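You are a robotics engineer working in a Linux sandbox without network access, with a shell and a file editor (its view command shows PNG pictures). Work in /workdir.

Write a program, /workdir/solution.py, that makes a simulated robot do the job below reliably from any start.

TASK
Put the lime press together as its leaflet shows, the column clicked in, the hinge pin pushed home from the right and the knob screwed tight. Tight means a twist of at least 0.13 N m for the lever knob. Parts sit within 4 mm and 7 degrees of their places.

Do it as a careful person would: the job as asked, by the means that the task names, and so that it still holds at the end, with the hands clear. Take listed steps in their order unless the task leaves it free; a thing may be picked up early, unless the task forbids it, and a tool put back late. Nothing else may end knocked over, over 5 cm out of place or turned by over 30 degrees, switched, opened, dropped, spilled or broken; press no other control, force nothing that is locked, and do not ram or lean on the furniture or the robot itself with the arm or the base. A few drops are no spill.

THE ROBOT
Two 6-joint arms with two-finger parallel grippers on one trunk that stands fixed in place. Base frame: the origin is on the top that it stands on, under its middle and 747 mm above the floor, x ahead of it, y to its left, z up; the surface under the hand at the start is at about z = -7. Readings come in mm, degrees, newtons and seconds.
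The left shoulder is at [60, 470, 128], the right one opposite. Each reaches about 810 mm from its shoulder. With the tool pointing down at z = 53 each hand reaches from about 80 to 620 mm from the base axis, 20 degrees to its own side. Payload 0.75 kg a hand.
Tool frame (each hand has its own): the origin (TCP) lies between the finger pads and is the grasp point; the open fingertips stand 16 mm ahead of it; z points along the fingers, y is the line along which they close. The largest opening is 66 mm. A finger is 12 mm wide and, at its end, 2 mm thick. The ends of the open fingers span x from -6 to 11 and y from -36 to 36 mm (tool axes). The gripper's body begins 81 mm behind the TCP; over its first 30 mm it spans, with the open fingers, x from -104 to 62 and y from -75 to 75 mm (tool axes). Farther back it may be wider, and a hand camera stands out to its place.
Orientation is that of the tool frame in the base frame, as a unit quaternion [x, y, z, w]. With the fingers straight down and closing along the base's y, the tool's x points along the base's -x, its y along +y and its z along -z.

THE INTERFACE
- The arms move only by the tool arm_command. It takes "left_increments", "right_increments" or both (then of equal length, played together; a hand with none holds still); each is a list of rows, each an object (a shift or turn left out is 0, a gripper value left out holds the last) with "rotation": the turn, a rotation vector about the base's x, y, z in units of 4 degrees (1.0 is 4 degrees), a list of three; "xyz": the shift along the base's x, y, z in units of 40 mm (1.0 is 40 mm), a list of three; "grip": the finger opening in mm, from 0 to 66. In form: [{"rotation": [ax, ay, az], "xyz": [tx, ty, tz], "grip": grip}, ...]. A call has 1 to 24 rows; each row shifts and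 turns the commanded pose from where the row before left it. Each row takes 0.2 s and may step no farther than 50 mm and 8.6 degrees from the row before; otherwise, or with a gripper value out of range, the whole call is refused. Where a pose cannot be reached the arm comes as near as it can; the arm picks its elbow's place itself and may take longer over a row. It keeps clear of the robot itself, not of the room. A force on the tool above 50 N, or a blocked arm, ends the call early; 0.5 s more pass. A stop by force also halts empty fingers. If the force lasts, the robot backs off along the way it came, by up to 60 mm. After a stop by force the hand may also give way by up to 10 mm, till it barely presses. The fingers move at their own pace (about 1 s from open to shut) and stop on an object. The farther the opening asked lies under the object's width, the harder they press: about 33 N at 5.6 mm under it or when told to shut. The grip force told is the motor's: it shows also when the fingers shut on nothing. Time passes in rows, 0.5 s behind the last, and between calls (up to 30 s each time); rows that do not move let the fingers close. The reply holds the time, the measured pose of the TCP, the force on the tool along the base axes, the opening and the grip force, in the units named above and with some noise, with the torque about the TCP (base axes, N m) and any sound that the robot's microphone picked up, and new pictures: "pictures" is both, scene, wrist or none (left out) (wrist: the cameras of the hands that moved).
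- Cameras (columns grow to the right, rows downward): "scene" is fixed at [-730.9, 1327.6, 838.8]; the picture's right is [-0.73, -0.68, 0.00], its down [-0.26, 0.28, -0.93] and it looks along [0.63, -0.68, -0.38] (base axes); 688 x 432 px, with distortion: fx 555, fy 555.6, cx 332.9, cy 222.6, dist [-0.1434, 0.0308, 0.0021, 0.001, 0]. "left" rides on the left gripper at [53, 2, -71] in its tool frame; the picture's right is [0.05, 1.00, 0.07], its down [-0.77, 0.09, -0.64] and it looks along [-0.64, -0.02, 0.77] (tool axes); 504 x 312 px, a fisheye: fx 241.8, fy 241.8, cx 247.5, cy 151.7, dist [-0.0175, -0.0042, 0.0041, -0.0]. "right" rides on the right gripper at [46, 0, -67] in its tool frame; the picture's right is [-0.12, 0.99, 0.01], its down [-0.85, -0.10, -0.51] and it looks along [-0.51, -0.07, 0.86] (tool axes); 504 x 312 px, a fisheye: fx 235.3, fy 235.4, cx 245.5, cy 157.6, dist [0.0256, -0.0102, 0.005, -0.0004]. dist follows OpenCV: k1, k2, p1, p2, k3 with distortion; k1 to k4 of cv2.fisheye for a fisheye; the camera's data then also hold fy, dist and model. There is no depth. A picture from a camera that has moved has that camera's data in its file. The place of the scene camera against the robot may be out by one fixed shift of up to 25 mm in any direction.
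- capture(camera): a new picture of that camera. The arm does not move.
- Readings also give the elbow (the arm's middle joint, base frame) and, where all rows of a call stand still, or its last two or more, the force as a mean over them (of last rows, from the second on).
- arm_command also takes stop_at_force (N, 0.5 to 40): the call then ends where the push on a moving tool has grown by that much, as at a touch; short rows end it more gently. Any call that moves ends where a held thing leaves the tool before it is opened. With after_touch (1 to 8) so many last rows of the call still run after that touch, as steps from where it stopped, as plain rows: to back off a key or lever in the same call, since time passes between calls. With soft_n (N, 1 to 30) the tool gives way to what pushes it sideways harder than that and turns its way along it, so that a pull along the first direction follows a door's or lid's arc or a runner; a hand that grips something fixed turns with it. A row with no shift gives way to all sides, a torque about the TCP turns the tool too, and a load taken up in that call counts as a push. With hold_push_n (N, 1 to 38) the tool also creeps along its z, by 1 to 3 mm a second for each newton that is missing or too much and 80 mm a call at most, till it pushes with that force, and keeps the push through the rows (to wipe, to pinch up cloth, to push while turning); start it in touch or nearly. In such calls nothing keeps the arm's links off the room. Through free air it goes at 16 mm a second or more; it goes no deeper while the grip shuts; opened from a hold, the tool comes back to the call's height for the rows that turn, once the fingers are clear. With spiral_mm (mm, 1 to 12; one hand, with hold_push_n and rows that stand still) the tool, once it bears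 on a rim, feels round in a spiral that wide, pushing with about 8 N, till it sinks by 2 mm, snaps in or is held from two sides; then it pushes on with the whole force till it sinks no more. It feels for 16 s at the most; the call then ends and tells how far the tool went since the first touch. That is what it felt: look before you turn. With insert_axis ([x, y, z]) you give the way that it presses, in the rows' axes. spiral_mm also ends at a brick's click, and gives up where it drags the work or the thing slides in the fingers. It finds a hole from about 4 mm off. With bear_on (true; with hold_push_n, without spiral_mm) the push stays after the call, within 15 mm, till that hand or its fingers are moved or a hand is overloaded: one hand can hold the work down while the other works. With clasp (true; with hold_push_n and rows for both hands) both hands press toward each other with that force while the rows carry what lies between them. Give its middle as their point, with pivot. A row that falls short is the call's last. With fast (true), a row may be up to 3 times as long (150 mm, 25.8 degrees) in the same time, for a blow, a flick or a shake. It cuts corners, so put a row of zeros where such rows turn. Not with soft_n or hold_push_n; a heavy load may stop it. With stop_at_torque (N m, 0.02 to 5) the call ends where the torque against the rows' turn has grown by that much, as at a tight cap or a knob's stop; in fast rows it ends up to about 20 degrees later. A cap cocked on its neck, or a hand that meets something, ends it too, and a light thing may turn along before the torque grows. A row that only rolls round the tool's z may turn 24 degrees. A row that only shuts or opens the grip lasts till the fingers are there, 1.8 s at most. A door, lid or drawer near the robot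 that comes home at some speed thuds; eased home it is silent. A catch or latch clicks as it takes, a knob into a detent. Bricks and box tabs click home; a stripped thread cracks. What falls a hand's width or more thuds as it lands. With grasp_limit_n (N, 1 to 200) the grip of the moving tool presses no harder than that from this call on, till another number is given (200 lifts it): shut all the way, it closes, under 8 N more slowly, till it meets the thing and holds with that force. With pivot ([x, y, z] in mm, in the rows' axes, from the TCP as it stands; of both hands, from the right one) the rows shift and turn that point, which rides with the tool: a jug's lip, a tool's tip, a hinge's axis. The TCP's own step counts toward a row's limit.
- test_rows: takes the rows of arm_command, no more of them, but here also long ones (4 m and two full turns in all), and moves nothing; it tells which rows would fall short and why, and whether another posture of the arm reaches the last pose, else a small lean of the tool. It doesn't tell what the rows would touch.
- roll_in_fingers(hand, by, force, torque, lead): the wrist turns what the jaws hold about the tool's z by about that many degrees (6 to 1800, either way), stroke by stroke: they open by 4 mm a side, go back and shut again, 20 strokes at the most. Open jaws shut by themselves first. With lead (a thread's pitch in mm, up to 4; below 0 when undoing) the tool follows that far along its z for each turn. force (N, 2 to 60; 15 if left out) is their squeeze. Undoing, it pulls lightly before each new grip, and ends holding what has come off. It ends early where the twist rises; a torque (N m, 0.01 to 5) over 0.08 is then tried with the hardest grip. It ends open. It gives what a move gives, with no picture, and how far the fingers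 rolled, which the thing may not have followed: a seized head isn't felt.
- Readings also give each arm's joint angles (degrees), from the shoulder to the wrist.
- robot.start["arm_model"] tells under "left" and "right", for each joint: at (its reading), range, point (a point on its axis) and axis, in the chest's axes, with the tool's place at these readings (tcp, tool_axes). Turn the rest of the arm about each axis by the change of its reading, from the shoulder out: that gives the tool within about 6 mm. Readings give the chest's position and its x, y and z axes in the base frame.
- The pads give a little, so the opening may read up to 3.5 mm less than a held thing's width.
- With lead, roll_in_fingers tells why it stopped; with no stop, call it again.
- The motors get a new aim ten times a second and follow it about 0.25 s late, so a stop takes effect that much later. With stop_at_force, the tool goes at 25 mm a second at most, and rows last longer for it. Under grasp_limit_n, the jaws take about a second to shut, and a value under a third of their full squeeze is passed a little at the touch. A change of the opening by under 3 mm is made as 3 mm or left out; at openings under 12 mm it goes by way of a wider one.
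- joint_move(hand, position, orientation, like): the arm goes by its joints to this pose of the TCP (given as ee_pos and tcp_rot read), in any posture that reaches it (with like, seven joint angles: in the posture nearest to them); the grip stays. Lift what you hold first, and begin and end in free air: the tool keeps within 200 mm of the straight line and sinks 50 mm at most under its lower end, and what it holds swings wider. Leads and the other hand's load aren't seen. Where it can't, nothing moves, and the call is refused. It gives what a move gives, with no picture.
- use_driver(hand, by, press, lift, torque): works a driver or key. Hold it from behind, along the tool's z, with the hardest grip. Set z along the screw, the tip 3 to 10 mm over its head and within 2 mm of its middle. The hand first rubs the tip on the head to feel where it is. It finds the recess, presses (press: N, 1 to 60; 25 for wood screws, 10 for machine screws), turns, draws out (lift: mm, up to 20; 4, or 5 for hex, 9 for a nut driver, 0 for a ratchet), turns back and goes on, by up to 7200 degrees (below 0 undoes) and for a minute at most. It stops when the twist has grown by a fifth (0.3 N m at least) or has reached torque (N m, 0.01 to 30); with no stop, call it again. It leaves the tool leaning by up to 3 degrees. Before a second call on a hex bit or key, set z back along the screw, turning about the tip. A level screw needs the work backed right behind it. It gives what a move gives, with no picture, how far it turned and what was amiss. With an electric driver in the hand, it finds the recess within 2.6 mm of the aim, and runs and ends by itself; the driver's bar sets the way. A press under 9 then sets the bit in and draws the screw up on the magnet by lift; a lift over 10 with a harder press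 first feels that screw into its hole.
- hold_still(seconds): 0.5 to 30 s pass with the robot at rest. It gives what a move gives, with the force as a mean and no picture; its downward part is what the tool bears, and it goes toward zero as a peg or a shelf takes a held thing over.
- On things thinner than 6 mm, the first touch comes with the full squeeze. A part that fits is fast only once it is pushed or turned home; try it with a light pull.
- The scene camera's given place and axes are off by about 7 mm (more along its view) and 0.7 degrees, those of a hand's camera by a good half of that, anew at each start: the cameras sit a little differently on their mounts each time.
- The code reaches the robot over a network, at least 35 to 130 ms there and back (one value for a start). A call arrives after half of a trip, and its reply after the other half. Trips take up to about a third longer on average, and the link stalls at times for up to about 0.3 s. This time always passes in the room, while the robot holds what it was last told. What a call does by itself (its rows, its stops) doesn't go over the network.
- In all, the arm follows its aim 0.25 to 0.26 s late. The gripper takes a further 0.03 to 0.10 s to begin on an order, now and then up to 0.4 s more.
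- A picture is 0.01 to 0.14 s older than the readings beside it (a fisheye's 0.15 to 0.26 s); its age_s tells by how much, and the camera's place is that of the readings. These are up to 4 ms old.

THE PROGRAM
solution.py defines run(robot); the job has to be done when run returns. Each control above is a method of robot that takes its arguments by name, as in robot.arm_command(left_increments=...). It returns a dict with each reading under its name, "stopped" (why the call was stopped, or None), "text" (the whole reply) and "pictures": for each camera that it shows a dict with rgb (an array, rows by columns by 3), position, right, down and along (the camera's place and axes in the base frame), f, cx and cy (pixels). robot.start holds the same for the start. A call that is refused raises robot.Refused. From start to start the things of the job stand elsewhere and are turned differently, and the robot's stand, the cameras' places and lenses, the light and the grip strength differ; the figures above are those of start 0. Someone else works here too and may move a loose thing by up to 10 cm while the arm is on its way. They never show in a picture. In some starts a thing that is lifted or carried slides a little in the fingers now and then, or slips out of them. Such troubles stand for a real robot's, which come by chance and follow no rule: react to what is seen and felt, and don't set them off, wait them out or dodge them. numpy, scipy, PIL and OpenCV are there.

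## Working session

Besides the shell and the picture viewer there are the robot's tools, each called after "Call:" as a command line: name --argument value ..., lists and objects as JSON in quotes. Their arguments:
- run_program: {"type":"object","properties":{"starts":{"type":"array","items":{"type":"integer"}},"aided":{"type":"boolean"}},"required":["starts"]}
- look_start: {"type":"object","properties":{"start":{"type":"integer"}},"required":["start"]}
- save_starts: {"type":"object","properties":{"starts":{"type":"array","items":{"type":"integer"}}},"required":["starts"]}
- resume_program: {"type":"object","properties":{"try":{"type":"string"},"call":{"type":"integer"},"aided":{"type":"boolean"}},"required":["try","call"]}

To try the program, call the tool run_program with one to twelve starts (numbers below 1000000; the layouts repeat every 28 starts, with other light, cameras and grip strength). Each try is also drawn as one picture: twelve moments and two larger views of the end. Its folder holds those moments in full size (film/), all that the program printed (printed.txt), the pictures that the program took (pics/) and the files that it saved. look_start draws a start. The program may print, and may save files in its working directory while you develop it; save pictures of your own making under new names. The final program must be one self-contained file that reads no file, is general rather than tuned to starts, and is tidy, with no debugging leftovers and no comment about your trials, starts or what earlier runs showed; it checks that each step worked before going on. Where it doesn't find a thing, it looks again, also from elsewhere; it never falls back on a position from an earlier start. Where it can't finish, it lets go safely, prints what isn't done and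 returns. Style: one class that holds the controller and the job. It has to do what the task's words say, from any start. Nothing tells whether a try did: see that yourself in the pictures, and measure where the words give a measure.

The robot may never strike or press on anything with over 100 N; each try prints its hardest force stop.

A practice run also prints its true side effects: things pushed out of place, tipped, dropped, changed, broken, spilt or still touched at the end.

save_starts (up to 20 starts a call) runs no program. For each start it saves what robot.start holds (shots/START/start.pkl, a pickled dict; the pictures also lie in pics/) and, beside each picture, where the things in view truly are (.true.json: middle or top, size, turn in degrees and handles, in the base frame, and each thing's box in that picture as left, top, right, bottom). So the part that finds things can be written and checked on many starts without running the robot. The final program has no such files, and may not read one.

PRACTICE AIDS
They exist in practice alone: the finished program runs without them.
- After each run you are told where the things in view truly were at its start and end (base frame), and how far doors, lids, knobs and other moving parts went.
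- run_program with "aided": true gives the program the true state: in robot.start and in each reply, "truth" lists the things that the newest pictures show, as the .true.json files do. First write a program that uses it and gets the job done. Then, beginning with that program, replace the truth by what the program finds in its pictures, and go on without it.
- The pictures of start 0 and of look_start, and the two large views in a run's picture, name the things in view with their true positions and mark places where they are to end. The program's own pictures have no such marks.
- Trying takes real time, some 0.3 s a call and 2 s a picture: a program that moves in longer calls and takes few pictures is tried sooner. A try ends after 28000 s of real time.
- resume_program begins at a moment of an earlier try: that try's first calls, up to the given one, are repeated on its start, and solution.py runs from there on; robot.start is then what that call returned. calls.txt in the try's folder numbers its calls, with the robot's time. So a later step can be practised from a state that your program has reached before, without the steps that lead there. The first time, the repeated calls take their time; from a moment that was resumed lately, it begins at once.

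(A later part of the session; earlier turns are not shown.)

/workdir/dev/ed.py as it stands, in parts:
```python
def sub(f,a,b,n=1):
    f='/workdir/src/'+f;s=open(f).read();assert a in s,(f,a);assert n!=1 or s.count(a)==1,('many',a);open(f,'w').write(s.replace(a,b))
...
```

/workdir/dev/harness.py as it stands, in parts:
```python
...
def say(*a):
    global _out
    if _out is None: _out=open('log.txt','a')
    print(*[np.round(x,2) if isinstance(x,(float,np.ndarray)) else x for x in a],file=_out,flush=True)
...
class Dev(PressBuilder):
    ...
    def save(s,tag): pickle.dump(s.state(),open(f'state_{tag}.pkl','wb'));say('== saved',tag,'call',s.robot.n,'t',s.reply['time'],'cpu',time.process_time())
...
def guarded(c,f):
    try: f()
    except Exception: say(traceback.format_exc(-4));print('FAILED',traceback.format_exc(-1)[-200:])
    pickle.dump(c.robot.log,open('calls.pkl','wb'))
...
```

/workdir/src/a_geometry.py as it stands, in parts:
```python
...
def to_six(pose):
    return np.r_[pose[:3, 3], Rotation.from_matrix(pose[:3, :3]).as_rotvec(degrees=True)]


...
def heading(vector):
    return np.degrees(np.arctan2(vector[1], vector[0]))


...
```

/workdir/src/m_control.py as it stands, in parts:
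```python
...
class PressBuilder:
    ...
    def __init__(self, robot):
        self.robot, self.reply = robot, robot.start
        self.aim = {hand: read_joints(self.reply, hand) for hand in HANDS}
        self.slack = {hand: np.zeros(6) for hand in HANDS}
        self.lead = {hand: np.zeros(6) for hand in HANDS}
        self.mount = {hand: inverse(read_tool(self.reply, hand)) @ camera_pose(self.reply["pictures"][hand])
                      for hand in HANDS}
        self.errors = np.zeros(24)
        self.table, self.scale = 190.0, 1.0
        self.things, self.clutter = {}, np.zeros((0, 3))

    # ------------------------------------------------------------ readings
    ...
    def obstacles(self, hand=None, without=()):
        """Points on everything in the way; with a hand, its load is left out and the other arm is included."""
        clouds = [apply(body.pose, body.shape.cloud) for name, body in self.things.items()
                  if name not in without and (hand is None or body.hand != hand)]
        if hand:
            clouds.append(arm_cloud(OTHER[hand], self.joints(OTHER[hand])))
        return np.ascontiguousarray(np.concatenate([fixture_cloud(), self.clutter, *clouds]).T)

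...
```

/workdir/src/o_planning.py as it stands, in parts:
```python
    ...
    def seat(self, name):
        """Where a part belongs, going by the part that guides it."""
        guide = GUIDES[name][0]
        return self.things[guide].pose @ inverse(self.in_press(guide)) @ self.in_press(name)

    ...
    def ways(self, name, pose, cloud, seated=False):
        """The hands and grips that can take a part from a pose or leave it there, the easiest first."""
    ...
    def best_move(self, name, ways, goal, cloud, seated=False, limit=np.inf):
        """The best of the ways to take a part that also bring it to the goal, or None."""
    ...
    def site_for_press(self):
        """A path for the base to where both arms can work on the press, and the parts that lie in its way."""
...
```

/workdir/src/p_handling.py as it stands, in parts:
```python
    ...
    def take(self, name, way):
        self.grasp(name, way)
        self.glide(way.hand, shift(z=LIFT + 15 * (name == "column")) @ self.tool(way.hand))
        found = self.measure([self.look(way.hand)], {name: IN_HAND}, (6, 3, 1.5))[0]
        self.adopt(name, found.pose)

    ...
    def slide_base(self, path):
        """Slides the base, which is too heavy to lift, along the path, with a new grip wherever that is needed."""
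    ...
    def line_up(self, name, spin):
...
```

```bash
cd /workdir && cat src/n_seeing.py src/o_planning.py
```

```text
    # ------------------------------------------------------------ finding things

    def look(self, hand):
        """A view from the hand's camera, taken with the arm at rest."""
        self.take_reply(self.robot.hold_still(seconds=0.5))
        picture = self.robot.capture(camera=hand)["pictures"][hand]
        return prepare(Record(hand=hand, joints=read_joints(self.reply, hand), opening=self.opening(hand),
                              mount=self.mount[hand], lens=lens_of(picture), rgb=picture["rgb"]), self.errors)

    def survey(self, swing=0.0):
        """Views of the whole table; with a swing of the arms they are taken from other places."""
        views = []
        for hand in HANDS:
            self.travel(hand, PARKED[hand], OPEN)
        for hand in HANDS:
            for posture in [*(np.array(SURVEY[hand]) + swing * np.eye(6)[0]), PARKED[hand]]:
                if arm_room(hand, posture, OPEN, self.obstacles(hand), self.table) > 20:
                    self.travel(hand, posture)
                    views.append(self.look(hand))
        return views

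    def shape(self, name):
        return part_shape(name, 1.0 if name == "leaflet" else self.scale)

    def free_places(self, name, area, step):
        """Places in the area that no other thing takes up, with the levels that a part would lie on there."""
        places = lattice(*area, step).ravel()
        spots = [at_height(places, self.table)]
        for other, height in (("rack", RACK_TOP), ("base", PLATE_TOP)):
            if other in self.things and other != name:
                spots.append(at_height(places[under(self.things[other], places, 4)], self.table + self.scale * height))
        spots, taken = np.concatenate(spots), KDTree(np.r_[self.clutter, fixture_cloud()])
        spots = spots[taken.query(spots + 12 * UP, distance_upper_bound=16)[0] > 15]
        for other, body in self.things.items():
            for corners in body.shape.cells.corners if other != name else ():
                local = apply(inverse(body.pose), spots + 6 * UP)
                spots = spots[((local < corners.min(axis=0)) | (local > corners.max(axis=0))).any(axis=1)]
        return flat(spots), spots[:, 2]

    def rated(self, name, views, found):
        """Bodies fitted to the poses that a search found, the likeliest first."""
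        others, bodies = [body for other, body in self.things.items() if other != name], []
        lean = 7 if name in ("pin", "lever", "funnel") else 1
        for score, pose in found:
            body = body_of(self.shape(name), pose, np.array([5, 5, 1.5 + lean / 2, lean, lean, 6]))
            fit(views, [body], others, (6, 3, 1.5) if name == "leaflet" else (2, 1))
            body.merit = body.support + min(score, 0.7)
            bodies.append(body)
        return sorted(bodies, key=lambda body: -body.merit)

    def sightings(self, name, views, area=WORK_AREA, tipped=False):
        """Where in the area a part may stand upright, or lie in any other way."""
        shape, rests, found = self.shape(name), resting_poses(name, self.scale), []
        for rest in rests[1:] if tipped else rests[:1]:
            step = 8 if name == "base" else 5 if tipped and name not in TONES else 4
            places, levels = self.free_places(name, area, step)
            if name in TONES:
                core = at_height(places, levels + apply(rest, shape.core)[2])
                likely = tone_share(views, core, TONES[name]) > (0.55 if TONES[name] == GREEN else 0.4)
                places, levels = places[likely], levels[likely]
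            if name == "column" and not tipped:
                levels[:] = self.table + self.scale * RACK_TOP
            if name == "funnel" and not tipped and "rack" in self.things:
                seat = apply(self.things["rack"].pose, self.scale * FUNNEL_IN_RACK)
                places, levels = np.r_[places, flat(seat)], np.r_[levels, seat[2]]
            upright = abs(rest[2, 2]) > 0.98
            yaws = ([0] if upright and name in ROUND else [0, 45, 90, 135] if upright and name == "column"
                    else np.arange(0, 360, 4 if shape.radius > 60 else 10 if name == "pin" else 20))
            if len(places):
                found += search(views, shape, rest, TONES.get(name, BRIGHT), places, levels, yaws, step)
        return self.rated(name, views, sorted(found, key=lambda item: -item[0])[:6])

    def calibrate_on(self, views):
        """Finds the arms' errors, the table's height and the size of the press, and with them its green parts."""
        fingers = [finger_sight([view for view in views if view.hand == hand]) for hand in HANDS]
        errors = calibrate(np.zeros(24), [], [], fingers, blurs=(12, 8, 4, 2, 1))[0]
        links = link_views([prepare(view, errors) for view in views])
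        self.errors = calibrate(errors, views, links, fingers, blurs=(20, 8, 3, 1.2, 0.7))[0]
        self.table, self.scale, self.things = -4.0, 1.0, {}
        for names, blurs in ((("base",), (5, 2.5, 1.2)), (("holder", "head"), (2, 1, 0.7))):
            for name in names:
                self.things.update({name: body for body in self.sightings(name, views)[:1]})
            self.errors, rise, growth = calibrate(self.errors, views, links, fingers, [*self.things.values()], blurs)
            self.table, self.scale = self.table + rise, self.scale * growth
            for name, body in self.things.items():
                body.shape = self.shape(name)

    def find_surroundings(self, views):
        """Finds the leaflet, the rack round the column, and all coloured things that are no part of the job."""
        places = lattice(380 - 520j, 660 - 140j, 14).ravel()
        found = search(views, self.shape("leaflet"), np.eye(4), BRIGHT, places, np.full(len(places), self.table),
                       np.arange(-21, 22, 3), 14)
        self.things.update({"leaflet": body for body in self.rated("leaflet", views, found)[:1]})
        for column in self.sightings("column", views)[:1]:
            places = flat(column.pose[:3, 3]) + lattice(-4 - 4j, 5 + 5j, 4).ravel()
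            found = search(views, self.shape("rack"), shift(*-self.scale * COLUMN_IN_RACK[:2]), BRIGHT, places,
                           np.full(len(places), self.table), np.arange(0, 360, 1.5), 4)
            for rack in self.rated("rack", views, found)[:1]:
                self.things["rack"] = rack
                poses = [(0.5, shift(*column.pose[:3, 3]) @ turn("z", heading(rack.pose[:2, k]))) for k in (0, 1)]
                self.things["column"] = self.rated("column", views, poses)[0]
        self.things.update({"lever": body for body in self.sightings("lever", views)[:1]})
        places = lattice(WORK_AREA[0], WORK_AREA[1] + 200j, 6)
        vivid = tone_share(views, at_height(places.ravel(), self.table + 30), VIVID).reshape(places.shape) > 0.6
        vivid = ndimage.binary_fill_holes(vivid)
        for body in self.things.values():
            vivid &= ~under(body, places, 15)
        places = places[ndimage.binary_dilation(ndimage.binary_opening(vivid), iterations=1)]
        self.clutter = np.concatenate([at_height(places, self.table + z) for z in (15, 35, 57)])

    def find_small_parts(self, views, names):
        """Gives these parts the places that suit them best together; one that stands nowhere may lie tipped."""

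        def worth(choice):
            cores = [apply(body.pose, body.shape.core) for body in choice if body]
            apart = all(norm(a - b) > 20 for a, b in itertools.combinations(cores, 2))
            return apart * sum(body.merit for body in choice if body)

        for name in names:
            self.things.pop(name, None)
        for tipped in (False, True):
            missing = [name for name in names if name not in self.things]
            options = [[body for body in self.sightings(name, views, tipped=tipped) if body.support > SURE] + [None]
                       for name in missing]
            best = max(itertools.product(*options), key=worth)
            self.things.update({name: body for name, body in zip(missing, best) if body})

    # ------------------------------------------------------------ planning

    def in_press(self, name):
        return pose_of(self.scale * SEATS[name][:3, 3], SEATS[name][:3, :3]) if name in SEATS else np.eye(4)

    def seat(self, name):
        """Where a part belongs, going by the part that guides it."""
        guide = GUIDES[name][0]
        return self.things[guide].pose @ inverse(self.in_press(guide)) @ self.in_press(name)

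    def reach(self, hand, name, pose, grip, cloud, seated=False, limit=np.inf):
        """The cost of taking or leaving a part at a pose with a grip, and the part's turn that suits this best."""
        way = -pose[:3, 0] if seated and name == "pin" else UP
        short = SHORT.get(name, 0) * seated
        lift = self.scale * GUIDES[name][1] + 22 - short if seated else LIFT + 15 * (name == "column")
        poses = [pose @ spin for spin in symmetries(name, self.scale)]
        cost, index = easiest(hand, [shift(*short * way) @ pose @ grip.tool for pose in poses], lift * way,
                              min(grip.width + 6, OPEN) if seated else grip.opening, cloud, self.table, limit)
        return cost, None if index is None else poses[index]

    def ways(self, name, pose, cloud, seated=False):
        """The hands and grips that can take a part from a pose or leave it there, the easiest first."""
        ways = []
        for hand, grip in itertools.product(HANDS, grips_for(name, self.scale)):
            if not seated or grip.cost < SHIFT_ONLY:
                cost, turned = self.reach(hand, name, pose, grip, cloud, seated)
                if turned is not None:
                    ways.append(Record(hand=hand, grip=grip, start=turned, cost=cost + grip.cost))
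        return sorted(ways, key=lambda way: way.cost)

    def best_move(self, name, ways, goal, cloud, seated=False, limit=np.inf):
        """The best of the ways to take a part that also bring it to the goal, or None."""
        best = None
        for way in ways:
            if way.cost < limit and (not seated or way.grip.cost < SHIFT_ONLY):
                cost, turned = self.reach(way.hand, name, goal, way.grip, cloud, seated, limit - way.cost)
                if turned is not None:
                    limit = way.cost + cost
                    best = Record(**{**vars(way), "cost": limit, "spin": inverse(goal) @ turned, "goal": turned})
        return best

    def press_before(self, name, base):
        """Points on the press, as far as it is built before this part, and on what stays round it."""
        earlier = ["base", *SEATS][:list(SEATS).index(name) + 1]
        clouds = [apply(base @ self.in_press(other), self.shape(other).cloud).T for other in earlier]
        return np.concatenate([self.obstacles(without=["base", *SEATS]), *clouds], axis=1)

    def site_for_press(self):
        """A path for the base to where both arms can work on the press, and the parts that lie in its way."""
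        loose = [name for name in SEATS if name != "column"]
        fixed = self.obstacles(without=["base", *loose]).T
        routes = slides(self.things["base"], [fixed[fixed[:, 2] < self.table + 100],
                                              *(apply(self.things[name].pose, self.shape(name).cloud) for name in loose)])
        ways = {name: self.ways(name, self.things[name].pose, self.obstacles(without=["base", *list(SEATS)[:k + 1]]))
                for k, name in enumerate(SEATS)}
        effort = routes.steps / 6 + 2 * (routes.steps > 0) + 999 * (routes.met & 1)
        effort += sum(DETOUR[name] * (routes.met >> bit & 1) for bit, name in enumerate(loose, 1))
        stretch = sum((np.maximum(np.abs(routes.origins + ahead * routes.turns - flat(SHOULDER[hand])) - easy, 0) / 40) ** 2
                      for hand, ahead, easy in (("left", BOWL_X, 560), ("left", 0, 540), ("right", 0, 490),
                                                ("right", STUD_X, 430)))
        sites = []
        for node in np.argsort(effort + stretch)[:4000]:
            if len(sites) < 36 and effort[node] < 99 and all(
                    np.hypot(abs(routes.origins[node] - routes.origins[site.node]) / 55,
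                             abs(routes.turns[node] - routes.turns[site.node]) / 0.33) > 1 for site in sites):
                site = Record(node=node, path=[], cost=effort[node],
                              blocking=[name for bit, name in enumerate(loose, 1) if routes.met[node] >> bit & 1])
                while node >= 0:
                    site.path.insert(0, shift(*at_height(routes.origins[node], self.table))
                                     @ turn("z", np.angle(routes.turns[node], deg=True)))
                    node = routes.before[node]
                for name in SEATS:
                    if all(site.cost < other.cost for other in sites):
                        site.cost += self.fitting_cost(name, site.path[-1], None if name in site.blocking else ways[name])
                sites.append(site)
        return min(sites, key=lambda site: site.cost)

    def fitting_cost(self, name, base, ways):
        """How hard it is to fit a part to a press at this pose: in one of these ways, or else by a detour."""
        seat, cloud = base @ self.in_press(name), self.press_before(name, base)
        any_way = [Record(hand=hand, grip=grip, cost=grip.cost) for grip in grips_for(name, self.scale) for hand in HANDS]
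        best = self.best_move(name, any_way, seat, cloud, True)
        if not best or ways is None:
            return best.cost if best else 100
        direct = self.best_move(name, ways, seat, cloud, True, best.cost + DETOUR[name])
        return direct.cost if direct else best.cost + DETOUR[name]

    def move_aside(self, name, base, path=()):
        """The best move that stands a part off the path, where it can be taken for a press at this pose."""
        cloud = np.concatenate([self.obstacles(without=[name]),
                                *(apply(pose, self.shape("base").cloud[::3]).T for pose in path[::-3])], axis=1)
        taking = self.ways(name, self.things[name].pose, self.obstacles(without=[name]))
        seating = self.ways(name, base @ self.in_press(name), self.press_before(name, base), True)
        taking, seating = ([way for hand in HANDS for way in [way for way in ways if way.hand == hand][:6]]
                           for ways in (taking, seating))
        here, best, limit = flat(self.things[name].pose[:3, 3]), None, np.inf
        for place in sorted(lattice(120 - 480j, 560 + 330j, 30).ravel(), key=lambda place: abs(place - here)):
            for yaw in range(0, 360, 360 if name in ROUND else 30) if taking and seating else ():
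                toll = abs(place - here) / 200
                if toll + min(way.cost for way in taking) + min(way.cost for way in seating) > limit - 0.5:
                    break
                goal = shift(*at_height(place, self.table)) @ turn("z", yaw) @ resting_poses(name, self.scale)[0]
                room = part_room(self.shape(name), goal, cloud)
                toll += (FAR - room) / 12
                onward = room > 18 and self.best_move(name, seating, goal, cloud, limit=limit - toll)
                move = onward and self.best_move(name, taking, goal, cloud, limit=limit - toll - onward.cost)
                if move:
                    best, limit = move, toll + onward.cost + move.cost
                    best.onward = onward.cost
        return best
```

```bash
cd /workdir && cat src/d_fit.py src/g_paths.py dev/harness.py dev/lib.py dev/ed.py dev/lg dev/show.py solution.py
```

```text
# ---------------------------------------------------------------- fitting shapes to pictures


def channels(rgb):
    """The smoothed picture with its greenness as a fourth channel."""
    image = cv2.GaussianBlur(rgb.astype(np.float32), (0, 0), 0.7)
    return np.dstack([image, 150 * (image[..., 1] - image[..., 0]) / (image[..., 1] + image[..., 0] + 30)])


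def body_of(shape, pose, spread=None, about=None, hand=None):
    """A shape at a pose.  With a spread (three shifts and turns in the frame about) a fit may move it."""
    about = shift(*apply(pose, shape.middle)) if about is None else about
    return Record(shape=shape, pose=pose, spread=spread, about=about, hand=hand, support=0.0, seen=0.0)


def visible_edges(view, body, bodies):
    """The body's edge points that show in a view, with their pixels and normals there."""
    eye = view.pose[:3, 3]
    local, normal, weight, tone, keep = contours(body.shape, apply(inverse(body.pose), eye))
    world = apply(body.pose, local)
    spots = project(view, world)
    shown = sample(view.clear, spots[None], cv2.INTER_NEAREST)[0] > 0 if len(spots) else np.zeros(0, bool)
    for other in bodies:
        if other is not body:
            middle = apply(other.pose, other.shape.middle) - eye
            near = np.flatnonzero(shown & (norm(np.cross(unit(world - eye), middle)) < other.shape.radius))
            if len(near):
                back = inverse(other.pose)
                lifted = world[near] + 1.5 * unit(eye - world[near])
                shown[near] = ~hidden(other.shape.faces, apply(back, eye), apply(back, lifted))
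    across = project(view, apply(body.pose, local + 0.1 * normal)) - spots
    weight = np.minimum(weight * view.lens.focal[0] / norm(world - eye) / 4, 1.5)
    return Record(view=view, body=body, local=local[shown], spots=spots[shown], across=unit(across[shown]),
                  weight=weight[shown], tone=tone[shown], keep=keep[shown])


def find_steps(edges, reach):
    """Adds the steps in colour that cross each edge point's normal: their offsets and how plain they are."""
    offsets = np.arange(-reach - 1, reach + 1.1, 0.5)
    across, aside = edges.across[:, None], (edges.across @ [[0, 1], [-1, 0]])[:, None]
    line = edges.spots[:, None] + offsets[:, None] * across
    rows = [sample(edges.view.image, line + k * aside, cv2.INTER_CUBIC) for k in (-1.5, 0, 1.5)]
    mean = sum(rows) / 3
    step = mean[:, :-2] - mean[:, 2:]
    slope = norm(step)
    suits = 0.4 + 0.6 * np.clip(2 * dot(unit(step[:, 1:-1]), edges.tone[:, None]), -0.5, 1)
    suits[~edges.tone.any(axis=1)] = 1
    skew = norm(rows[2] - rows[0])[:, 2:-2] / 3
    before, peak, after = slope[:, :-2], slope[:, 1:-1], slope[:, 2:]
    plain = (peak > before) * (peak >= after) * peak ** 2 / (peak ** 2 + edges.view.grain ** 2)
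    plain *= (peak ** 2 / (peak ** 2 + 2 * skew ** 2 + 1e-6)) ** 2
    plain *= suits ** 2 * peak / (ndimage.maximum_filter1d(suits * peak, 13, axis=1) + 1e-6)
    place = offsets[2:-2] + 0.25 * np.clip((after - before) / (2 * peak - before - after + 1e-6), -1, 1)
    best = np.argsort(-plain, axis=1)[:, :6]
    edges.place, edges.plain = (np.take_along_axis(x, best, axis=1) for x in (place, plain))


def pull_of(edges, blur):
    """World points, their pixel gradients, how far the picture's steps pull them, and how surely."""
    world = apply(edges.body.pose, edges.local)
    spots = project(edges.view, world[None] + 0.1 * np.eye(4, 3)[:, None])
    slope = dot(spots[:3] - spots[3], edges.across).T / 0.1
    miss = edges.place - dot(spots[3] - edges.spots, edges.across)[:, None]
    share = edges.plain * np.exp(-0.5 * (miss / blur) ** 2)
    total = share.sum(axis=1)
    return world, slope, dot(share ** 2, miss) / (dot(share, share) + 1e-12), total / (total + 0.15)


def twist_rows(world, slope, frame):
    axes = frame[:3, :3]
    return np.c_[slope @ axes, np.radians(np.cross(world - frame[:3, 3], slope) @ axes)]


def gather_edges(views, bodies, blockers, reach):
    found = [visible_edges(view, body, [*bodies, *blockers]) for view in views for body in bodies]
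    found = [edges for edges in found if len(edges.spots) > 3]
    for edges in found:
        find_steps(edges, reach)
    return found


def fit(views, bodies, blockers=(), blurs=(4, 2, 1), leader=None):
    """Moves the bodies that have a spread onto the edges in the views, and rates how well all are borne out.

    Each view may be a little off, except against what its own hand holds.  With a leader, things are placed
    as that hand sees them.
    """
    wobble = {hand: np.repeat((0.4, 0.08), 3) * (1 if leader is None else 0.1 if hand == leader else 3)
              for hand in HANDS}
    views = [Record(**{**vars(view), "about": view.pose, "spread": wobble[view.hand]}) for view in views]
    free = [body for body in bodies if body.spread is not None] + views
    starts = [item.pose for item in free]
    slot = {id(item): slice(6 * k, 6 * k + 6) for k, item in enumerate(free)}
    prior = np.concatenate([item.spread for item in free]) ** -2.0
    state, found, normal = np.zeros(len(prior)), [], np.diag(prior)
    for blur in blurs:
        found = gather_edges(views, bodies, blockers, 2 + 2.5 * blur)
        for softness in blur * np.array([1, 1, 0.85, 0.7, 0.6]):
            normal, drive = np.diag(prior), -prior * state
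            for edges in found:
                world, slope, miss, sure = pull_of(edges, softness)
                rows = np.zeros((len(world), len(state)))
                if edges.body.spread is not None:
                    rows[:, slot[id(edges.body)]] = twist_rows(world, slope, edges.body.about)
                if edges.body.hand != edges.view.hand:
                    rows[:, slot[id(edges.view)]] = -twist_rows(world, slope, edges.view.about)
                weighted = rows.T * (edges.weight * sure / (0.7 + 0.3 * softness) ** 2)
                normal, drive = normal + weighted @ rows, drive + weighted @ miss
            state += np.linalg.solve(normal, drive)
            for item, start in zip(free, starts):
                item.pose = item.about @ from_six(state[slot[id(item)]]) @ inverse(item.about) @ start
    doubt = np.sqrt(np.diag(np.linalg.inv(normal)))
    for body in bodies:
        own = [edges for edges in found if edges.body is body]
        body.seen = sum(edges.weight.sum() for edges in own)
        body.support = sum(edges.weight @ pull_of(edges, 0.6)[3] for edges in own) / (body.seen + 3)
        if body.spread is not None:
            body.change, body.doubt = state[slot[id(body)]], doubt[slot[id(body)]]
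    return views



# ---------------------------------------------------------------- room to move

FAR = 40.0
FINGER_BONUS = 8.0


@functools.cache
def fixture_cloud():
    """The robot's mast and the feet of its arms."""
    mast = [lathe([(0, 0), (55, 0), (55, 50), (40, 100), (0, 100)], 16),
            moved(shift(z=100) @ turn("y", -15), block(-20, 20, -25, 25, 0, 400))]
    foot = [block(-200, 105, -105, 105, 0, 12), lathe([(0, 12), (72, 12), (72, 70), (0, 70)], 16)]
    feet = [moved(shift(*SHOULDER[hand][:2]), solid) for hand in HANDS for solid in foot]
    return cloud_of(shape_of(mast + feet).faces, 14)


@functools.cache
def arm_clouds():
    return [cloud_of(capped(list(corners.reshape(2, 4, 3))).faces, 14) for corners in arm_cells(50).corners]


@functools.cache
def hand_shape(opening):
    return shape_of([capped(list(corners.reshape(2, 4, 3)), trust=0) for corners in arm_cells(opening).corners[:10]])


def arm_cloud(hand, q):
    links = link_poses(hand, q)
    return np.concatenate([apply(links[k], cloud) for k, cloud in zip(arm_cells(50).links, arm_clouds())])


def gaps(cells, frames, cloud, floor):
    """How far each cell, placed in its frame, stays from the cloud and the floor."""
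    axes, origins = frames[:, :3, :3].transpose(0, 2, 1), frames[:, None, :3, 3]
    corners, normals = cells.corners @ axes + origins, cells.planes[..., :3] @ axes
    offsets = cells.planes[..., 3] - dot(normals, origins)
    low, high = corners.min(axis=1) - FAR, corners.max(axis=1) + FAR
    result = np.minimum(low[:, 2] + FAR - floor, FAR)
    result[10:] = FAR
    for group in np.split(np.arange(len(corners)), [k for k in (6, 10) if k < len(corners)]):
        inside = (cloud > low[group].min(axis=0)[:, None]) & (cloud < high[group].max(axis=0)[:, None])
        distance = normals[group] @ cloud[:, inside.all(axis=0)] + offsets[group, :, None]
        result[group] = np.minimum(result[group], distance.max(axis=1).min(axis=1, initial=FAR))
    return result


def arm_room(hand, q, opening, cloud, floor):
    """The arm's least distance from anything.  The fingers may come closer than the rest."""
    cells = arm_cells(round(opening))
    room = gaps(cells, np.array(link_poses(hand, q))[cells.links], cloud, floor)
    return min(room[:6].min() + FINGER_BONUS, room[6:].min())


def part_room(shape, pose, cloud, floor=-np.inf):
    return gaps(shape.cells, pose[None], cloud, floor).min()


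def joint_distance(a, b):
    """Roughly how far the hand travels between two postures."""
    return norm((a - b) * (8, 7, 6, 3.5, 3.5, 2))


def raised(hand, q, height):
    """The posture with the tool higher, and drawn toward the shoulder as far as that takes."""
    tool = forward(hand, q)
    inward = -turn("z", q[0])[:2, 0]
    options = (joints_for(hand, shift(*inward * back, height) @ tool, 8) for back in range(0, 240, 20))
    return next((option for option in options if option is not None and option[4] > 12), q)


def find_route(hand, start, goal, room, margin):
    """Postures that lead from start to goal with the margin kept, or as much of it as the two ends allow."""
    ends = [(end, room(end) - 2) for end in (start, goal)]

    def free(a, b):
        stations = np.linspace(a, b, int(3 + joint_distance(a, b) / 20))
        return all(room(q) >= min(margin, *(least + margin * joint_distance(q, end) / 150 for end, least in ends))
                   for q in (*stations[2::4], *stations[::4], *stations[1::2]))

    nodes = [start, goal] + [raised(hand, end, height) for end in (start, goal) for height in (40, 100, 170, 250)]
    nodes += [np.r_[end[0], shoulder, 85, end[3:]] for end in (start, goal) for shoulder in (-15, -45)]
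    dice, tested = np.random.default_rng(0), {}
    for _ in range(4):
        cost = joint_distance(np.array(nodes)[:, None], np.array(nodes)) + 30
        while True:
            for (i, j), passable in tested.items():
                cost[i, j] = cost[j, i] = cost[i, j] * passable
            behind, path = dijkstra(cost, indices=1, return_predecessors=True)[1], [0]
            if behind[0] < 0:
                break
            while path[-1] != 1:
                i, j = path[-1], behind[path[-1]]
                if (i, j) not in tested:
                    tested[i, j] = free(nodes[i], nodes[j])
                if not tested[i, j]:
                    break
                path.append(j)
            else:
                return [nodes[k] for k in path]
        extra = [node + dice.normal(0, (10, 10, 10, 15, 15, 40)) for node in nodes[:14]]
        nodes += [q for q in extra if q[4] > 12 and joints_for(hand, forward(hand, q), 8) is not None
                  and room(q) > margin]
    return None


def paced(hand, postures, pace):
    """The path through the postures, cut into rows of at most that many mm; it starts and ends gently."""
    path = []
    for a, b in zip(postures, postures[1:]):
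        tools = [forward(hand, q) for q in np.linspace(a, b, 9)]
        steps = np.array([step_between(one, two) for one, two in zip(tools, tools[1:])])
        count = int(1 + 8.3 * max(norm(steps[:, :3]).max() / pace, norm(steps[:, 3:]).max() / min(8.4, pace / 3)))
        path += list(np.linspace(a, b, count + 1)[1:])
    if len(path) > 2 and pace > 15:
        path = [0.6 * postures[0] + 0.4 * path[0], *path[:-1],
                *(path[-1] + rest * (path[-2] - path[-1]) for rest in (0.4, 0.1, 0))]
    return path


def slides(base, clouds):
    """Every pose to which the base can be slid: poses, the pose before each, and the clouds met on the way.

    The first cloud stays where it is; the others may be cleared away, and count as one bit each.
    """
    half = (base.shape.high - base.shape.low)[:2] / 2 + 11
    middle = flat(apply(base.pose, base.shape.core))
    places = middle + lattice(*(12 * np.round((corner - middle) / 12) for corner in (90 - 400j, 600 + 150j)), 12)
    turns = flat(base.pose[:2, 0]) * np.exp(1j * np.radians(np.arange(0, 360, 10)))
    met = np.zeros((len(turns), *places.shape), int)
    for (k, spin), (bit, cloud) in itertools.product(enumerate(turns), enumerate(clouds)):
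        points, spots = (at_height(items / spin, 0)[..., :2] / half for items in (flat(cloud), places))
        met[k] += (KDTree(points).query(spots, p=np.inf, distance_upper_bound=1)[0] < 1) << bit
    nodes, start = np.arange(met.size).reshape(met.shape), np.abs(places - middle).argmin()
    toll = 1 + 10 * np.bitwise_count(met.ravel()).astype(float) + 1000 * (met.ravel() & 1)
    graph = sparse.csr_array((met.size, met.size))
    for step in itertools.product((-1, 0, 1), repeat=3):
        a, b = (grid[:, 1:-1, 1:-1].ravel() for grid in (nodes, np.roll(nodes, step, (0, 1, 2))))
        graph += sparse.csr_array((norm(step) * toll[b], (a, b)), graph.shape)
    far, before = dijkstra(graph, indices=start, return_predecessors=True)
    met, steps = met.ravel(), np.where(np.isfinite(far), 0, 999)
    met[start] = 0
    for node in np.argsort(far)[1:np.isfinite(far).sum()]:
        met[node], steps[node] = met[node] | met[before[node]], steps[before[node]] + 1
    turns = np.repeat(turns, places.size)
    origins = np.tile(places.ravel(), len(nodes)) - turns * flat(base.shape.core)
    return Record(origins=origins, turns=turns, before=before, met=met, steps=steps)
"""Development wrapper: counts calls, logs them, saves states and fits."""
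import lib,traceback
from lib import *
class Spy:
    def __init__(s,r,n=0): s.r=r;s.start=r.start;s.Refused=r.Refused;s.n=n;s.log=[];s.truth={}
    def __getattr__(s,k):
        def f(**kw):
            rep=getattr(s.r,k)(**kw);s.n+=1;s.log.append((s.n,k,kw,{a:b for a,b in rep.items() if a not in('pictures','truth')}))
            for t in rep.get('truth') or []: s.truth[NAMES.get(t['name'],t['name'])]=t
            if rep.get('stopped'): say(s.n,'STOPPED',rep['stopped'])
            for l in rep['text'].split('\n'):
                if 'sound' in l.lower() or 'hear' in l.lower(): say(s.n,'SOUND',l[:200])
            return rep
        return f
_out=None
def say(*a):
    global _out
    if _out is None: _out=open('log.txt','a')
    print(*[np.round(x,2) if isinstance(x,(float,np.ndarray)) else x for x in a],file=_out,flush=True)
def raw(v): return Record(**{k:x for k,x in vars(v).items() if k not in('image','clear')})
class Dev(PressBuilder):
    def __init__(s,robot,state=None):
        s.shots=[]
        if state is None: super().__init__(Spy(robot))
        else: s.restore(pickle.load(open(state,'rb')) if isinstance(state,str) else state);s.robot=Spy(robot,s.n) if robot else None;s.reply=robot.start if robot else s.last
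    def state(s):
        d={k:x for k,x in vars(s).items() if k not in('robot','reply','things','shots')}
        d['things']={n:Record(**{**vars(b),'shape':None}) for n,b in s.things.items()};d['n']=s.robot.n;d['last']={a:b for a,b in s.reply.items() if a not in('pictures','truth')};return pickle.loads(pickle.dumps(d))
    def restore(s,d):
        s.lead={h:np.zeros(6) for h in HANDS};vars(s).update(d)
        for n,b in s.things.items(): b.shape=s.shape(n)
    def save(s,tag): pickle.dump(s.state(),open(f'state_{tag}.pkl','wb'));say('== saved',tag,'call',s.robot.n,'t',s.reply['time'],'cpu',time.process_time())
    def measure(s,views,spreads,*a,**k):
        B=super().measure(views,spreads,*a,**k)
        if s.robot:
            pickle.dump((s.state(),[raw(v) for v in views],spreads,a,[b.pose for b in B]),open(f'm{s.robot.n:04d}.pkl','wb'))
            say(s.robot.n,'measure',*[f'{n} sup{b.support:.2f} seen{b.seen:.0f} d{b.change.round(1)}' for n,b in zip(spreads,B)])
        return B
    def follow_press(s,*a,**k):
        p=s.things['base'].pose;r=super().follow_press(*a,**k);say('press',r,step_between(p,s.things['base'].pose));return r
    def advance(s,hand,goal,*a,**k):
        n=s.robot.n;r=super().advance(hand,goal,*a,**k);say(s.robot.n,'advance left',r,'calls',s.robot.n-n,step_between(s.tool(hand),goal),'F',s.reply[hand+'_force']);return r
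    def set_grip(s,hand,*a,**k):
        r=super().set_grip(hand,*a,**k);say(s.robot.n,'grip',a,s.opening(hand),s.reply[hand+'_gripper_force']);return r
def guarded(c,f):
    try: f()
    except Exception: say(traceback.format_exc(-4));print('FAILED',traceback.format_exc(-1)[-200:])
    pickle.dump(c.robot.log,open('calls.pkl','wb'))
def shot(path):
    st,V,spreads,a,poses=pickle.load(open(path,'rb'));c=Dev(None,st);return c,[prepare(v,c.errors) for v in V],spreads,a,poses
import pickle,sys,glob,time,os
sys.path.insert(0,'/workdir/dev')
os.environ.setdefault('OPENBLAS_NUM_THREADS','1')
import linecache
_src=''.join(open(_f).read() for _f in sorted(glob.glob('/workdir/src/*.py')));linecache.cache['SRC']=(len(_src),None,_src.splitlines(True),'SRC');exec(compile(_src,'SRC','exec'))
from mont import mont
np.set_printoptions(precision=2,suppress=True,linewidth=200)
NAMES={'lime press base':'base','steel juice cup':'cup','funnel holder':'holder','press funnel':'funnel','strainer cone':'cone','return spring':'spring','press head':'head','press lever':'lever','hinge pin':'pin','press column':'column','lever knob':'knob','press parts rack':'rack'}
def rawview(s,pose):
    p=s['pic'];img=channels(p['rgb'])
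    dark=(cv2.GaussianBlur(p['rgb'].max(2),(0,0),2)<62).astype(np.uint8)&(img[...,1]<img[...,0]*1.2+3);dark=cv2.morphologyEx(dark,cv2.MORPH_OPEN,np.ones((5,5)));n,lab,st,_=cv2.connectedComponentsWithStats(dark)
    bad=np.isin(lab,[i for i in range(1,n) if st[i,4]>3000]);bad[[0,-1]]=1;bad[:,[0,-1]]=1
    return Record(hand=s['cam'],lens=lens_of(p),pose=pose,image=img,rgb=p['rgb'],clear=1-cv2.dilate(bad.astype(np.uint8),np.ones((9,9))),grain=5.,tag=s['tag'])
def load11():
    S=sum([pickle.load(open(f'/workdir/runs/{d}/log.pkl','rb'))['shots'] for d in ['005_start11','006_start11']],[])
    C=pickle.load(open('/workdir/dev/cal11.pkl','rb'))[0][0][1]
    return S,[rawview(s,c) for s,c in zip(S,C)]
def overlay(v,bodies,centre=None,half=None,n=480,blockers=(),draw=True):
    if centre is None: x0=y0=0;k=n/504;size=(n,int(312*k))
    else:
        c=project(v,np.array(centre,float));h=half*v.lens.focal[0]/norm(centre-v.pose[:3,3]);x0,y0=c-h;k=n/(2*h);size=(n,n)
    im=cv2.warpAffine(np.ascontiguousarray(v.rgb[...,::-1]),np.array([[k,0,-k*x0],[0,k,-k*y0]]),size,flags=cv2.INTER_CUBIC)
    for i,b in enumerate(bodies if draw else []):
        e=visible_edges(v,b,[*bodies,*blockers])
        for s in (e.spots-[x0,y0])*k: cv2.circle(im,(int(s[0]*16),int(s[1]*16)),14,[(255,0,255),(0,0,255),(255,255,0),(0,255,255),(255,80,0)][i%5],-1,cv2.LINE_AA,4)
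    return np.ascontiguousarray(im[::-1,::-1])
def plane(v,F,xr,yr,k=6,grid=10):
    x=np.arange(xr[0],xr[1],1/k);y=np.arange(yr[1],yr[0],-1/k);W=apply(F,np.stack(np.broadcast_arrays(x[None],y[:,None],0),-1))
    im=sample(np.ascontiguousarray(v.rgb[...,::-1]),project(v,W),cv2.INTER_CUBIC)
    for gx in range(int(np.ceil(xr[0]/grid))*grid,xr[1],grid):
        cv2.putText(im,str(gx),(int((gx-xr[0])*k)-6,10),0,.35,(255,255,255))
        for gy in range(int(np.ceil(yr[0]/grid))*grid,yr[1],grid):
            cv2.drawMarker(im,(int((gx-xr[0])*k),int((yr[1]-gy)*k)),(255,0,255),0,4)
            cv2.putText(im,str(gy),(0,int((yr[1]-gy)*k)+3),0,.35,(255,255,255))
    return im
import json
def from_pics(d,start):
    st=pickle.load(open(f'/workdir/shots/{start}/start.pkl','rb'));S=[]
    for f in sorted(glob.glob(d+'/pics/*.json'))[3:]:
        p=json.load(open(f));h=f.split('_')[-1][:-5]
        if h not in HANDS: continue
        p['rgb']=cv2.imread(f[:-4]+'png')[...,::-1].copy();m=inverse(read_tool(st,h))@camera_pose(st['pictures'][h])
        S.append(dict(cam=h,pic=p,tag='',mount=m,q=joints_for(h,camera_pose(p)@inverse(m),-3)))
    return S
def truth_of(k):
    T={}
    for f in glob.glob(f'/workdir/shots/{k}/pics/*.true.json'):
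        for t in json.load(open(f))['things']: T[NAMES.get(t['name'],t['name'])]=t
    return T
def true11():
    S,V=load11();o,MT=pickle.load(open('/workdir/dev/cal11.pkl','rb'));o=o[0][0]
    for s,v in zip(S,V):
        i=12*HANDS.index(v.hand);v.clear=clear_of_fingers(v.lens,MT[v.hand]@from_six(o[i+6:i+12]),s['read'][v.hand+'_opening'],v.rgb.shape)
    return S,V
def masked(v):
    im=(255*(v.rgb[...,::-1]/255.)**.6).astype(np.uint8).copy();cv2.drawContours(im,cv2.findContours(v.clear,cv2.RETR_LIST,1)[0],-1,(255,0,255));return im
K12=[0,1,3,6,9,10,13,15,18,19,22,26]
def survey_of(k): return pickle.load(open(f'/workdir/runs/011_start{k}/survey.pkl','rb'))[0]
def true_pose(n,t,s):
    z=t['foot_top_z'][0];P=shift(*t['centre'][:2],z)
    if n=='pin': return P@turn('z',t['yaw']+180)@shift(-9.15*s)
    if n=='leaflet': return P@turn('z',t['yaw']+90)@shift(-t['size'][1]/2)
    return P@turn('z',t['yaw']-90)@shift(-s*dict(base=50,holder=45.6,head=42.5,lever=72.8).get(n,0))
def cal_of(k,f='cal12.pkl'):
    V=survey_of(k);e,z,L=pickle.load(open('/workdir/dev/'+f,'rb'))[k][:3]
    sights=[finger_sight([v for v in V if v.hand==h]) for h in HANDS]
    for v in V: prepare(v,e)
    return V,e,sights,[Record(a=V[i],b=V[j],one=a,two=b) for i,j,a,b in L]
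def true_world(k):
    from mock import Mock
    c=PressBuilder(Mock(k));T=truth_of(k);T.update(json.load(open('/workdir/dev/extra_truth.json')).get(str(k),{}) if os.path.exists('/workdir/dev/extra_truth.json') else {});T['leaflet']=T.get('lime press leaflet');c.scale=T['base']['size'][1]/160;c.table=T['base']['foot_top_z'][0]
    for n in ('base',*SEATS,'leaflet'):
        if T.get(n): c.things[n]=body_of(c.shape(n),true_pose(n,T[n],c.scale));c.things[n].pose[2,3]=max(c.things[n].pose[2,3],c.table)
    y=T['column']['yaw']%180-270;c.things['rack']=body_of(c.shape('rack'),shift(*T['column']['centre'][:2],c.table)@turn('z',y)@shift(*-c.scale*COLUMN_IN_RACK[:2]))
    return c,T
def sub(f,a,b,n=1):
    f='/workdir/src/'+f;s=open(f).read();assert a in s,(f,a);assert n!=1 or s.count(a)==1,('many',a);open(f,'w').write(s.replace(a,b))
def between(f,a,b,new):
    f='/workdir/src/'+f;s=open(f).read();i=s.index(a);j=s.index(b,i+1) if b else len(s);open(f,'w').write(s[:i]+new+s[j:])
def redef(f,new):
    """replace the def whose name starts new"""
    import re
    new=new.strip('\n');head=re.search(r'^( *)def (\w+)\(',new,re.M);ind=head.group(1)
    f='/workdir/src/'+f;L=open(f).read().split('\n');i=next(k for k,l in enumerate(L) if l.startswith(head.group(0)))
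    j=next((k for k in range(i+1,len(L)) if L[k].strip() and len(L[k])-len(L[k].lstrip())<=len(ind)),len(L))
    while not L[j-1].strip(): j-=1
    open(f,'w').write('\n'.join(L[:i]+new.split('\n')+L[j:]))
#!/bin/bash
d=$(ls -d /workdir/runs/${1}* | tail -1); sed 's/  */ /g;s/\[ /[/g;s/np.float64//g' $d/log.txt
"""show.py RUN call[:zoomhalf] ... : overlays of saved measurements"""
from harness import *
d=glob.glob(f'/workdir/runs/{sys.argv[1]}*')[0];ims=[]
for a in sys.argv[2:]:
    n=int(a.rstrip('rn'));c,V,sp,_,poses=shot(f'{d}/m{n:04d}.pkl');B=[body_of(c.shape(k),p) for k,p in zip(sp,poses)]
    for v in V:
        im=overlay(v,B,n=504,blockers=[b for k,b in c.things.items() if k not in sp]+c.hands(),draw='n' not in a);cv2.putText(im,f'{n} {v.hand}',(4,14),0,.5,(255,255,255));ims.append(im)
cv2.imwrite('/tmp/a.png',mont(ims,min(len(ims),2 if len(ims)<5 else 3)))
import sys; sys.path.insert(0,'/workdir/dev')
from harness import *
def run(robot):
    c=Dev(robot,'/workdir/runs/012_start11/state_survey.pkl');h='right'
    def job():
        def series(tag,steps,rows=1,**kw):
            F=[]
            for d in steps:
                c.take_reply(c.robot.arm_command(right_increments=[dict(xyz=(np.array(d)/40/rows).tolist(),rotation=[0,0,0])]*rows,**kw));F.append(np.r_[apply(turn('z',-46),c.tool(h)[:3,3]),c.joints(h),c.reply['time']])
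            c.aim[h]=joints_for(h,shift(*np.sum(steps,axis=0))@forward(h,c.aim[h]))
            F=np.array(F)[3:];x=np.arange(len(F));R=F-np.polyval(np.polyfit(x,F,1),x[:,None]);say(tag,'dz',np.diff(F[:,2]).round(1),'dr',np.diff(F[:,0]).round(1),'\n   sd',R.std(0)[:9],np.diff(F[:,-1]).mean())
        for q in([46,34,46,6,86,-57.],[46,10,100,6,35,-57.]):
            for tag,kw in(('plain',{}),('soft',dict(soft_n=30)),('rows3',dict(rows=3))):
                c.travel(h,np.array(q));series(tag,[(0,0,-8)]*2+[(0,0,-1.5)]*16,**kw)
    guarded(c,job)
```

```bash
cd /workdir; cat dev/t11.py
```

```text
from lib import *
for k in map(int,sys.argv[1:]):
    c,T=true_world(k);t=time.time();s=c.site_for_press();P=s.path[-1];o=f'{k} t{time.time()-t:.0f} {P[0,3]:.0f},{P[1,3]:.0f},{heading(P[:2,0]):.0f} n{len(s.path)} c{s.cost:.0f} '
    for n in s.blocking:
        m=c.move_aside(n,P,s.path);o+=f'[{n}:{m.hand[0]}{m.cost:.0f}]' if m else f'[{n} NONE]'
        if m: c.things[n].pose=m.goal
    c.things['base'].pose=P
    for n in SEATS:
        cl=c.obstacles(without=[n]);W=c.ways(n,c.things[n].pose,cl);m=c.best_move(n,W,c.seat(n),cl,True,c.fitting_cost(n,P,None)+DETOUR[n]+1);o+=f' {n[:3]}:'
        if not m:
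            a=c.move_aside(n,P);o+=f'({a.hand[0]}{a.cost:.0f})' if a else ''
            if a: m=c.best_move(n,c.ways(n,a.goal,cl),c.seat(n),cl,True)
        o+=f'{m.hand[0]}{m.cost:.0f}' if m else f'NONE({len(W)})';c.things[n].pose=c.seat(n)
    print(o,f'T{time.time()-t:.0f}',flush=True)
```

```bash
cd /workdir && python3 - <<'E'
import sys; sys.path.insert(0,'dev')
from ed import *
sub('m_control.py',"        self.things, self.clutter = {}, np.zeros((0, 3))\n","        self.things, self.clutter, self.done = {}, np.zeros((0, 3)), [\"base\"]\n")
E
sed -i "s/s.lead={h:np.zeros(6) for h in HANDS};vars/s.lead={h:np.zeros(6) for h in HANDS};s.done=['base'];vars/" dev/harness.py
cat > solution.py <<'E'
import sys; sys.path.insert(0,'/workdir/dev')
from harness import *
def run(robot):
    c=Dev(robot,'/workdir/runs/012_start11/state_survey.pkl')
    def job():
        site=c.site_for_press();say('site',site.path[-1][:3,3],heading(site.path[-1][:2,0]),site.blocking,len(site.path))
        c.slide_base(site.path);c.save('base')
        n='column';cl=c.obstacles(without=[n]);m=c.best_move(n,c.ways(n,c.things[n].pose,cl),c.seat(n),cl,True);say(m.hand,m.cost,to_six(m.grip.tool))
        c.take(n,m);c.move=m;c.save('taken')
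        c.plan=c.line_up(n,m.spin);c.save('lined')
    guarded(c,job)
E
```

```text
(no output)
```

Call:
resume_program --try "012_start11" --call 54

```text
start 11: the program ran to its end; ended at 180 s after 67 calls; force stops 0; side effects: press column is still touched; picture: runs/017_start11/film.png
truly, at the start (base frame, mm): lime press base middle [389.0, -45.0, 41.0], turned -79.0 degrees; steel juice cup middle [293.0, -190.0, 23.0], turned -162.0 degrees; funnel holder middle [457.0, -256.0, 11.0], turned 59.0 degrees; press funnel middle [196.0, 153.0, 17.0], turned 29.0 degrees; strainer cone middle [145.0, -266.0, 15.0], turned -95.0 degrees; return spring middle [306.0, -319.0, 20.0], turned 159.0 degrees; press head middle [375.0, -429.0, 14.0], turned 59.0 degrees; press lever middle [523.0, -79.0, 22.0], turned 1.0 degrees; hinge pin middle [439.0, 142.0, 17.0], turned 28.0 degrees; press column middle [487.0, 185.0, 91.0], turned 90.0 degrees; lever knob middle [220.0, -84.0, 12.0], turned 132.0 degrees; blue clay cup middle [441.0, 467.0, 25.0], turned -77.0 degrees; green clay cup middle [307.0, 441.0, 25.0], turned -119.0 degrees; yellow clay cup middle [257.0, 530.0, 25.0], turned -116.0 degrees; deck rest middle [422.0, 696.0, 4.0], turned -76.0 degrees; tasting carrier leaflet middle [649.0, 712.0, 139.0], turned -90.0 degrees
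truly, at the end (base frame, mm): lime press base middle [308.0, -47.0, 41.0], turned 1.0 degrees; steel juice cup middle [293.0, -190.0, 23.0], turned -162.0 degrees; funnel holder middle [457.0, -256.0, 11.0], turned 59.0 degrees; press funnel middle [196.0, 153.0, 17.0], turned 29.0 degrees; strainer cone middle [145.0, -266.0, 15.0], turned -95.0 degrees; return spring middle [306.0, -319.0, 20.0], turned 159.0 degrees; press head middle [375.0, -429.0, 14.0], turned 59.0 degrees; press lever middle [523.0, -79.0, 22.0], turned 1.0 degrees; hinge pin middle [439.0, 144.0, 17.0], turned 28.0 degrees; press column middle [306.0, 2.0, 173.0], turned -1.0 degrees; lever knob middle [220.0, -84.0, 12.0], turned 132.0 degrees; press parts rack middle [417.0, 146.0, 18.0], turned -89.0 degrees
```

```bash
cd /workdir && dev/lg
```

```text
site [306.3 0.41 -2.82] -89.96 [] 9
58 measure base sup0.61 seen221 d[0.4 0.3 0.1 0.1 -0.2 -0. ]
59 grip ((49.757851317248644),) 50.2 0.1
63 advance left -0.22 calls 4 [-0.13 0.24 0.27 -0.22 -0.03 -0.09] F [1.5, 0.6, 2.9]
64 grip (0,) 41.9 32.4
86 grip (50.2,) 50.2 0.0
88 grip (66.0,) 66.0 0.0
90 measure base sup0.64 seen230 d[4. -0.8 7.2 -1.8 -0.3 0.2]
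== saved base call 90 t 137.7 cpu 16.63
left 0.47 [-5.3 0. 98.53 0. 135. 0. ]
95 measure column sup0.70 seen154 d[-3.1 0.5 -0.7 -0.3 0.9 2.1]
96 grip ((22.951342749180466),) 23.1 0.2
101 advance left -0.22 calls 5 [0.25 0.86 0.58 -0.08 -0.23 0.17] F [-3.4, 3.6, 0.8]
102 grip (0,) 13.2 33.0
106 measure column sup0.71 seen143 d[-1.8 -0.8 1.6 -1.1 1.4 -1.4]
== saved taken call 106 t 160.3 cpu 16.87
press 0.66 [-1.64 -1.91 0.75 0.02 0.01 1.46]
112 measure column sup0.72 seen260 d[-0.5 1.2 -0.1 -5.8 -2.3 -5.4] base sup0.66 seen150 d[0.1 -0.8 0.1 0.3 0.1 -0.2]
115 advance left -0.24 calls 3 [-0.23 0.91 0.26 0.13 -0.3 -0.3 ] F [-3.6, 5.0, -1.4]
119 measure column sup0.71 seen270 d[-0.1 -1. 0.4 5.4 -0.1 5.7] base sup0.64 seen156 d[0.6 0.7 0.1 -0.1 0.1 -0.7]
121 advance left 0.88 calls 2 [0.2 -0.82 -0.85 0.21 0.2 0.79] F [5.3, -5.7, -1.4]
== saved lined call 121 t 179.9 cpu 17.29
```

```bash
cd /workdir/dev && python3 show.py 017 90 106 112 119
```

```text
(no output)
```

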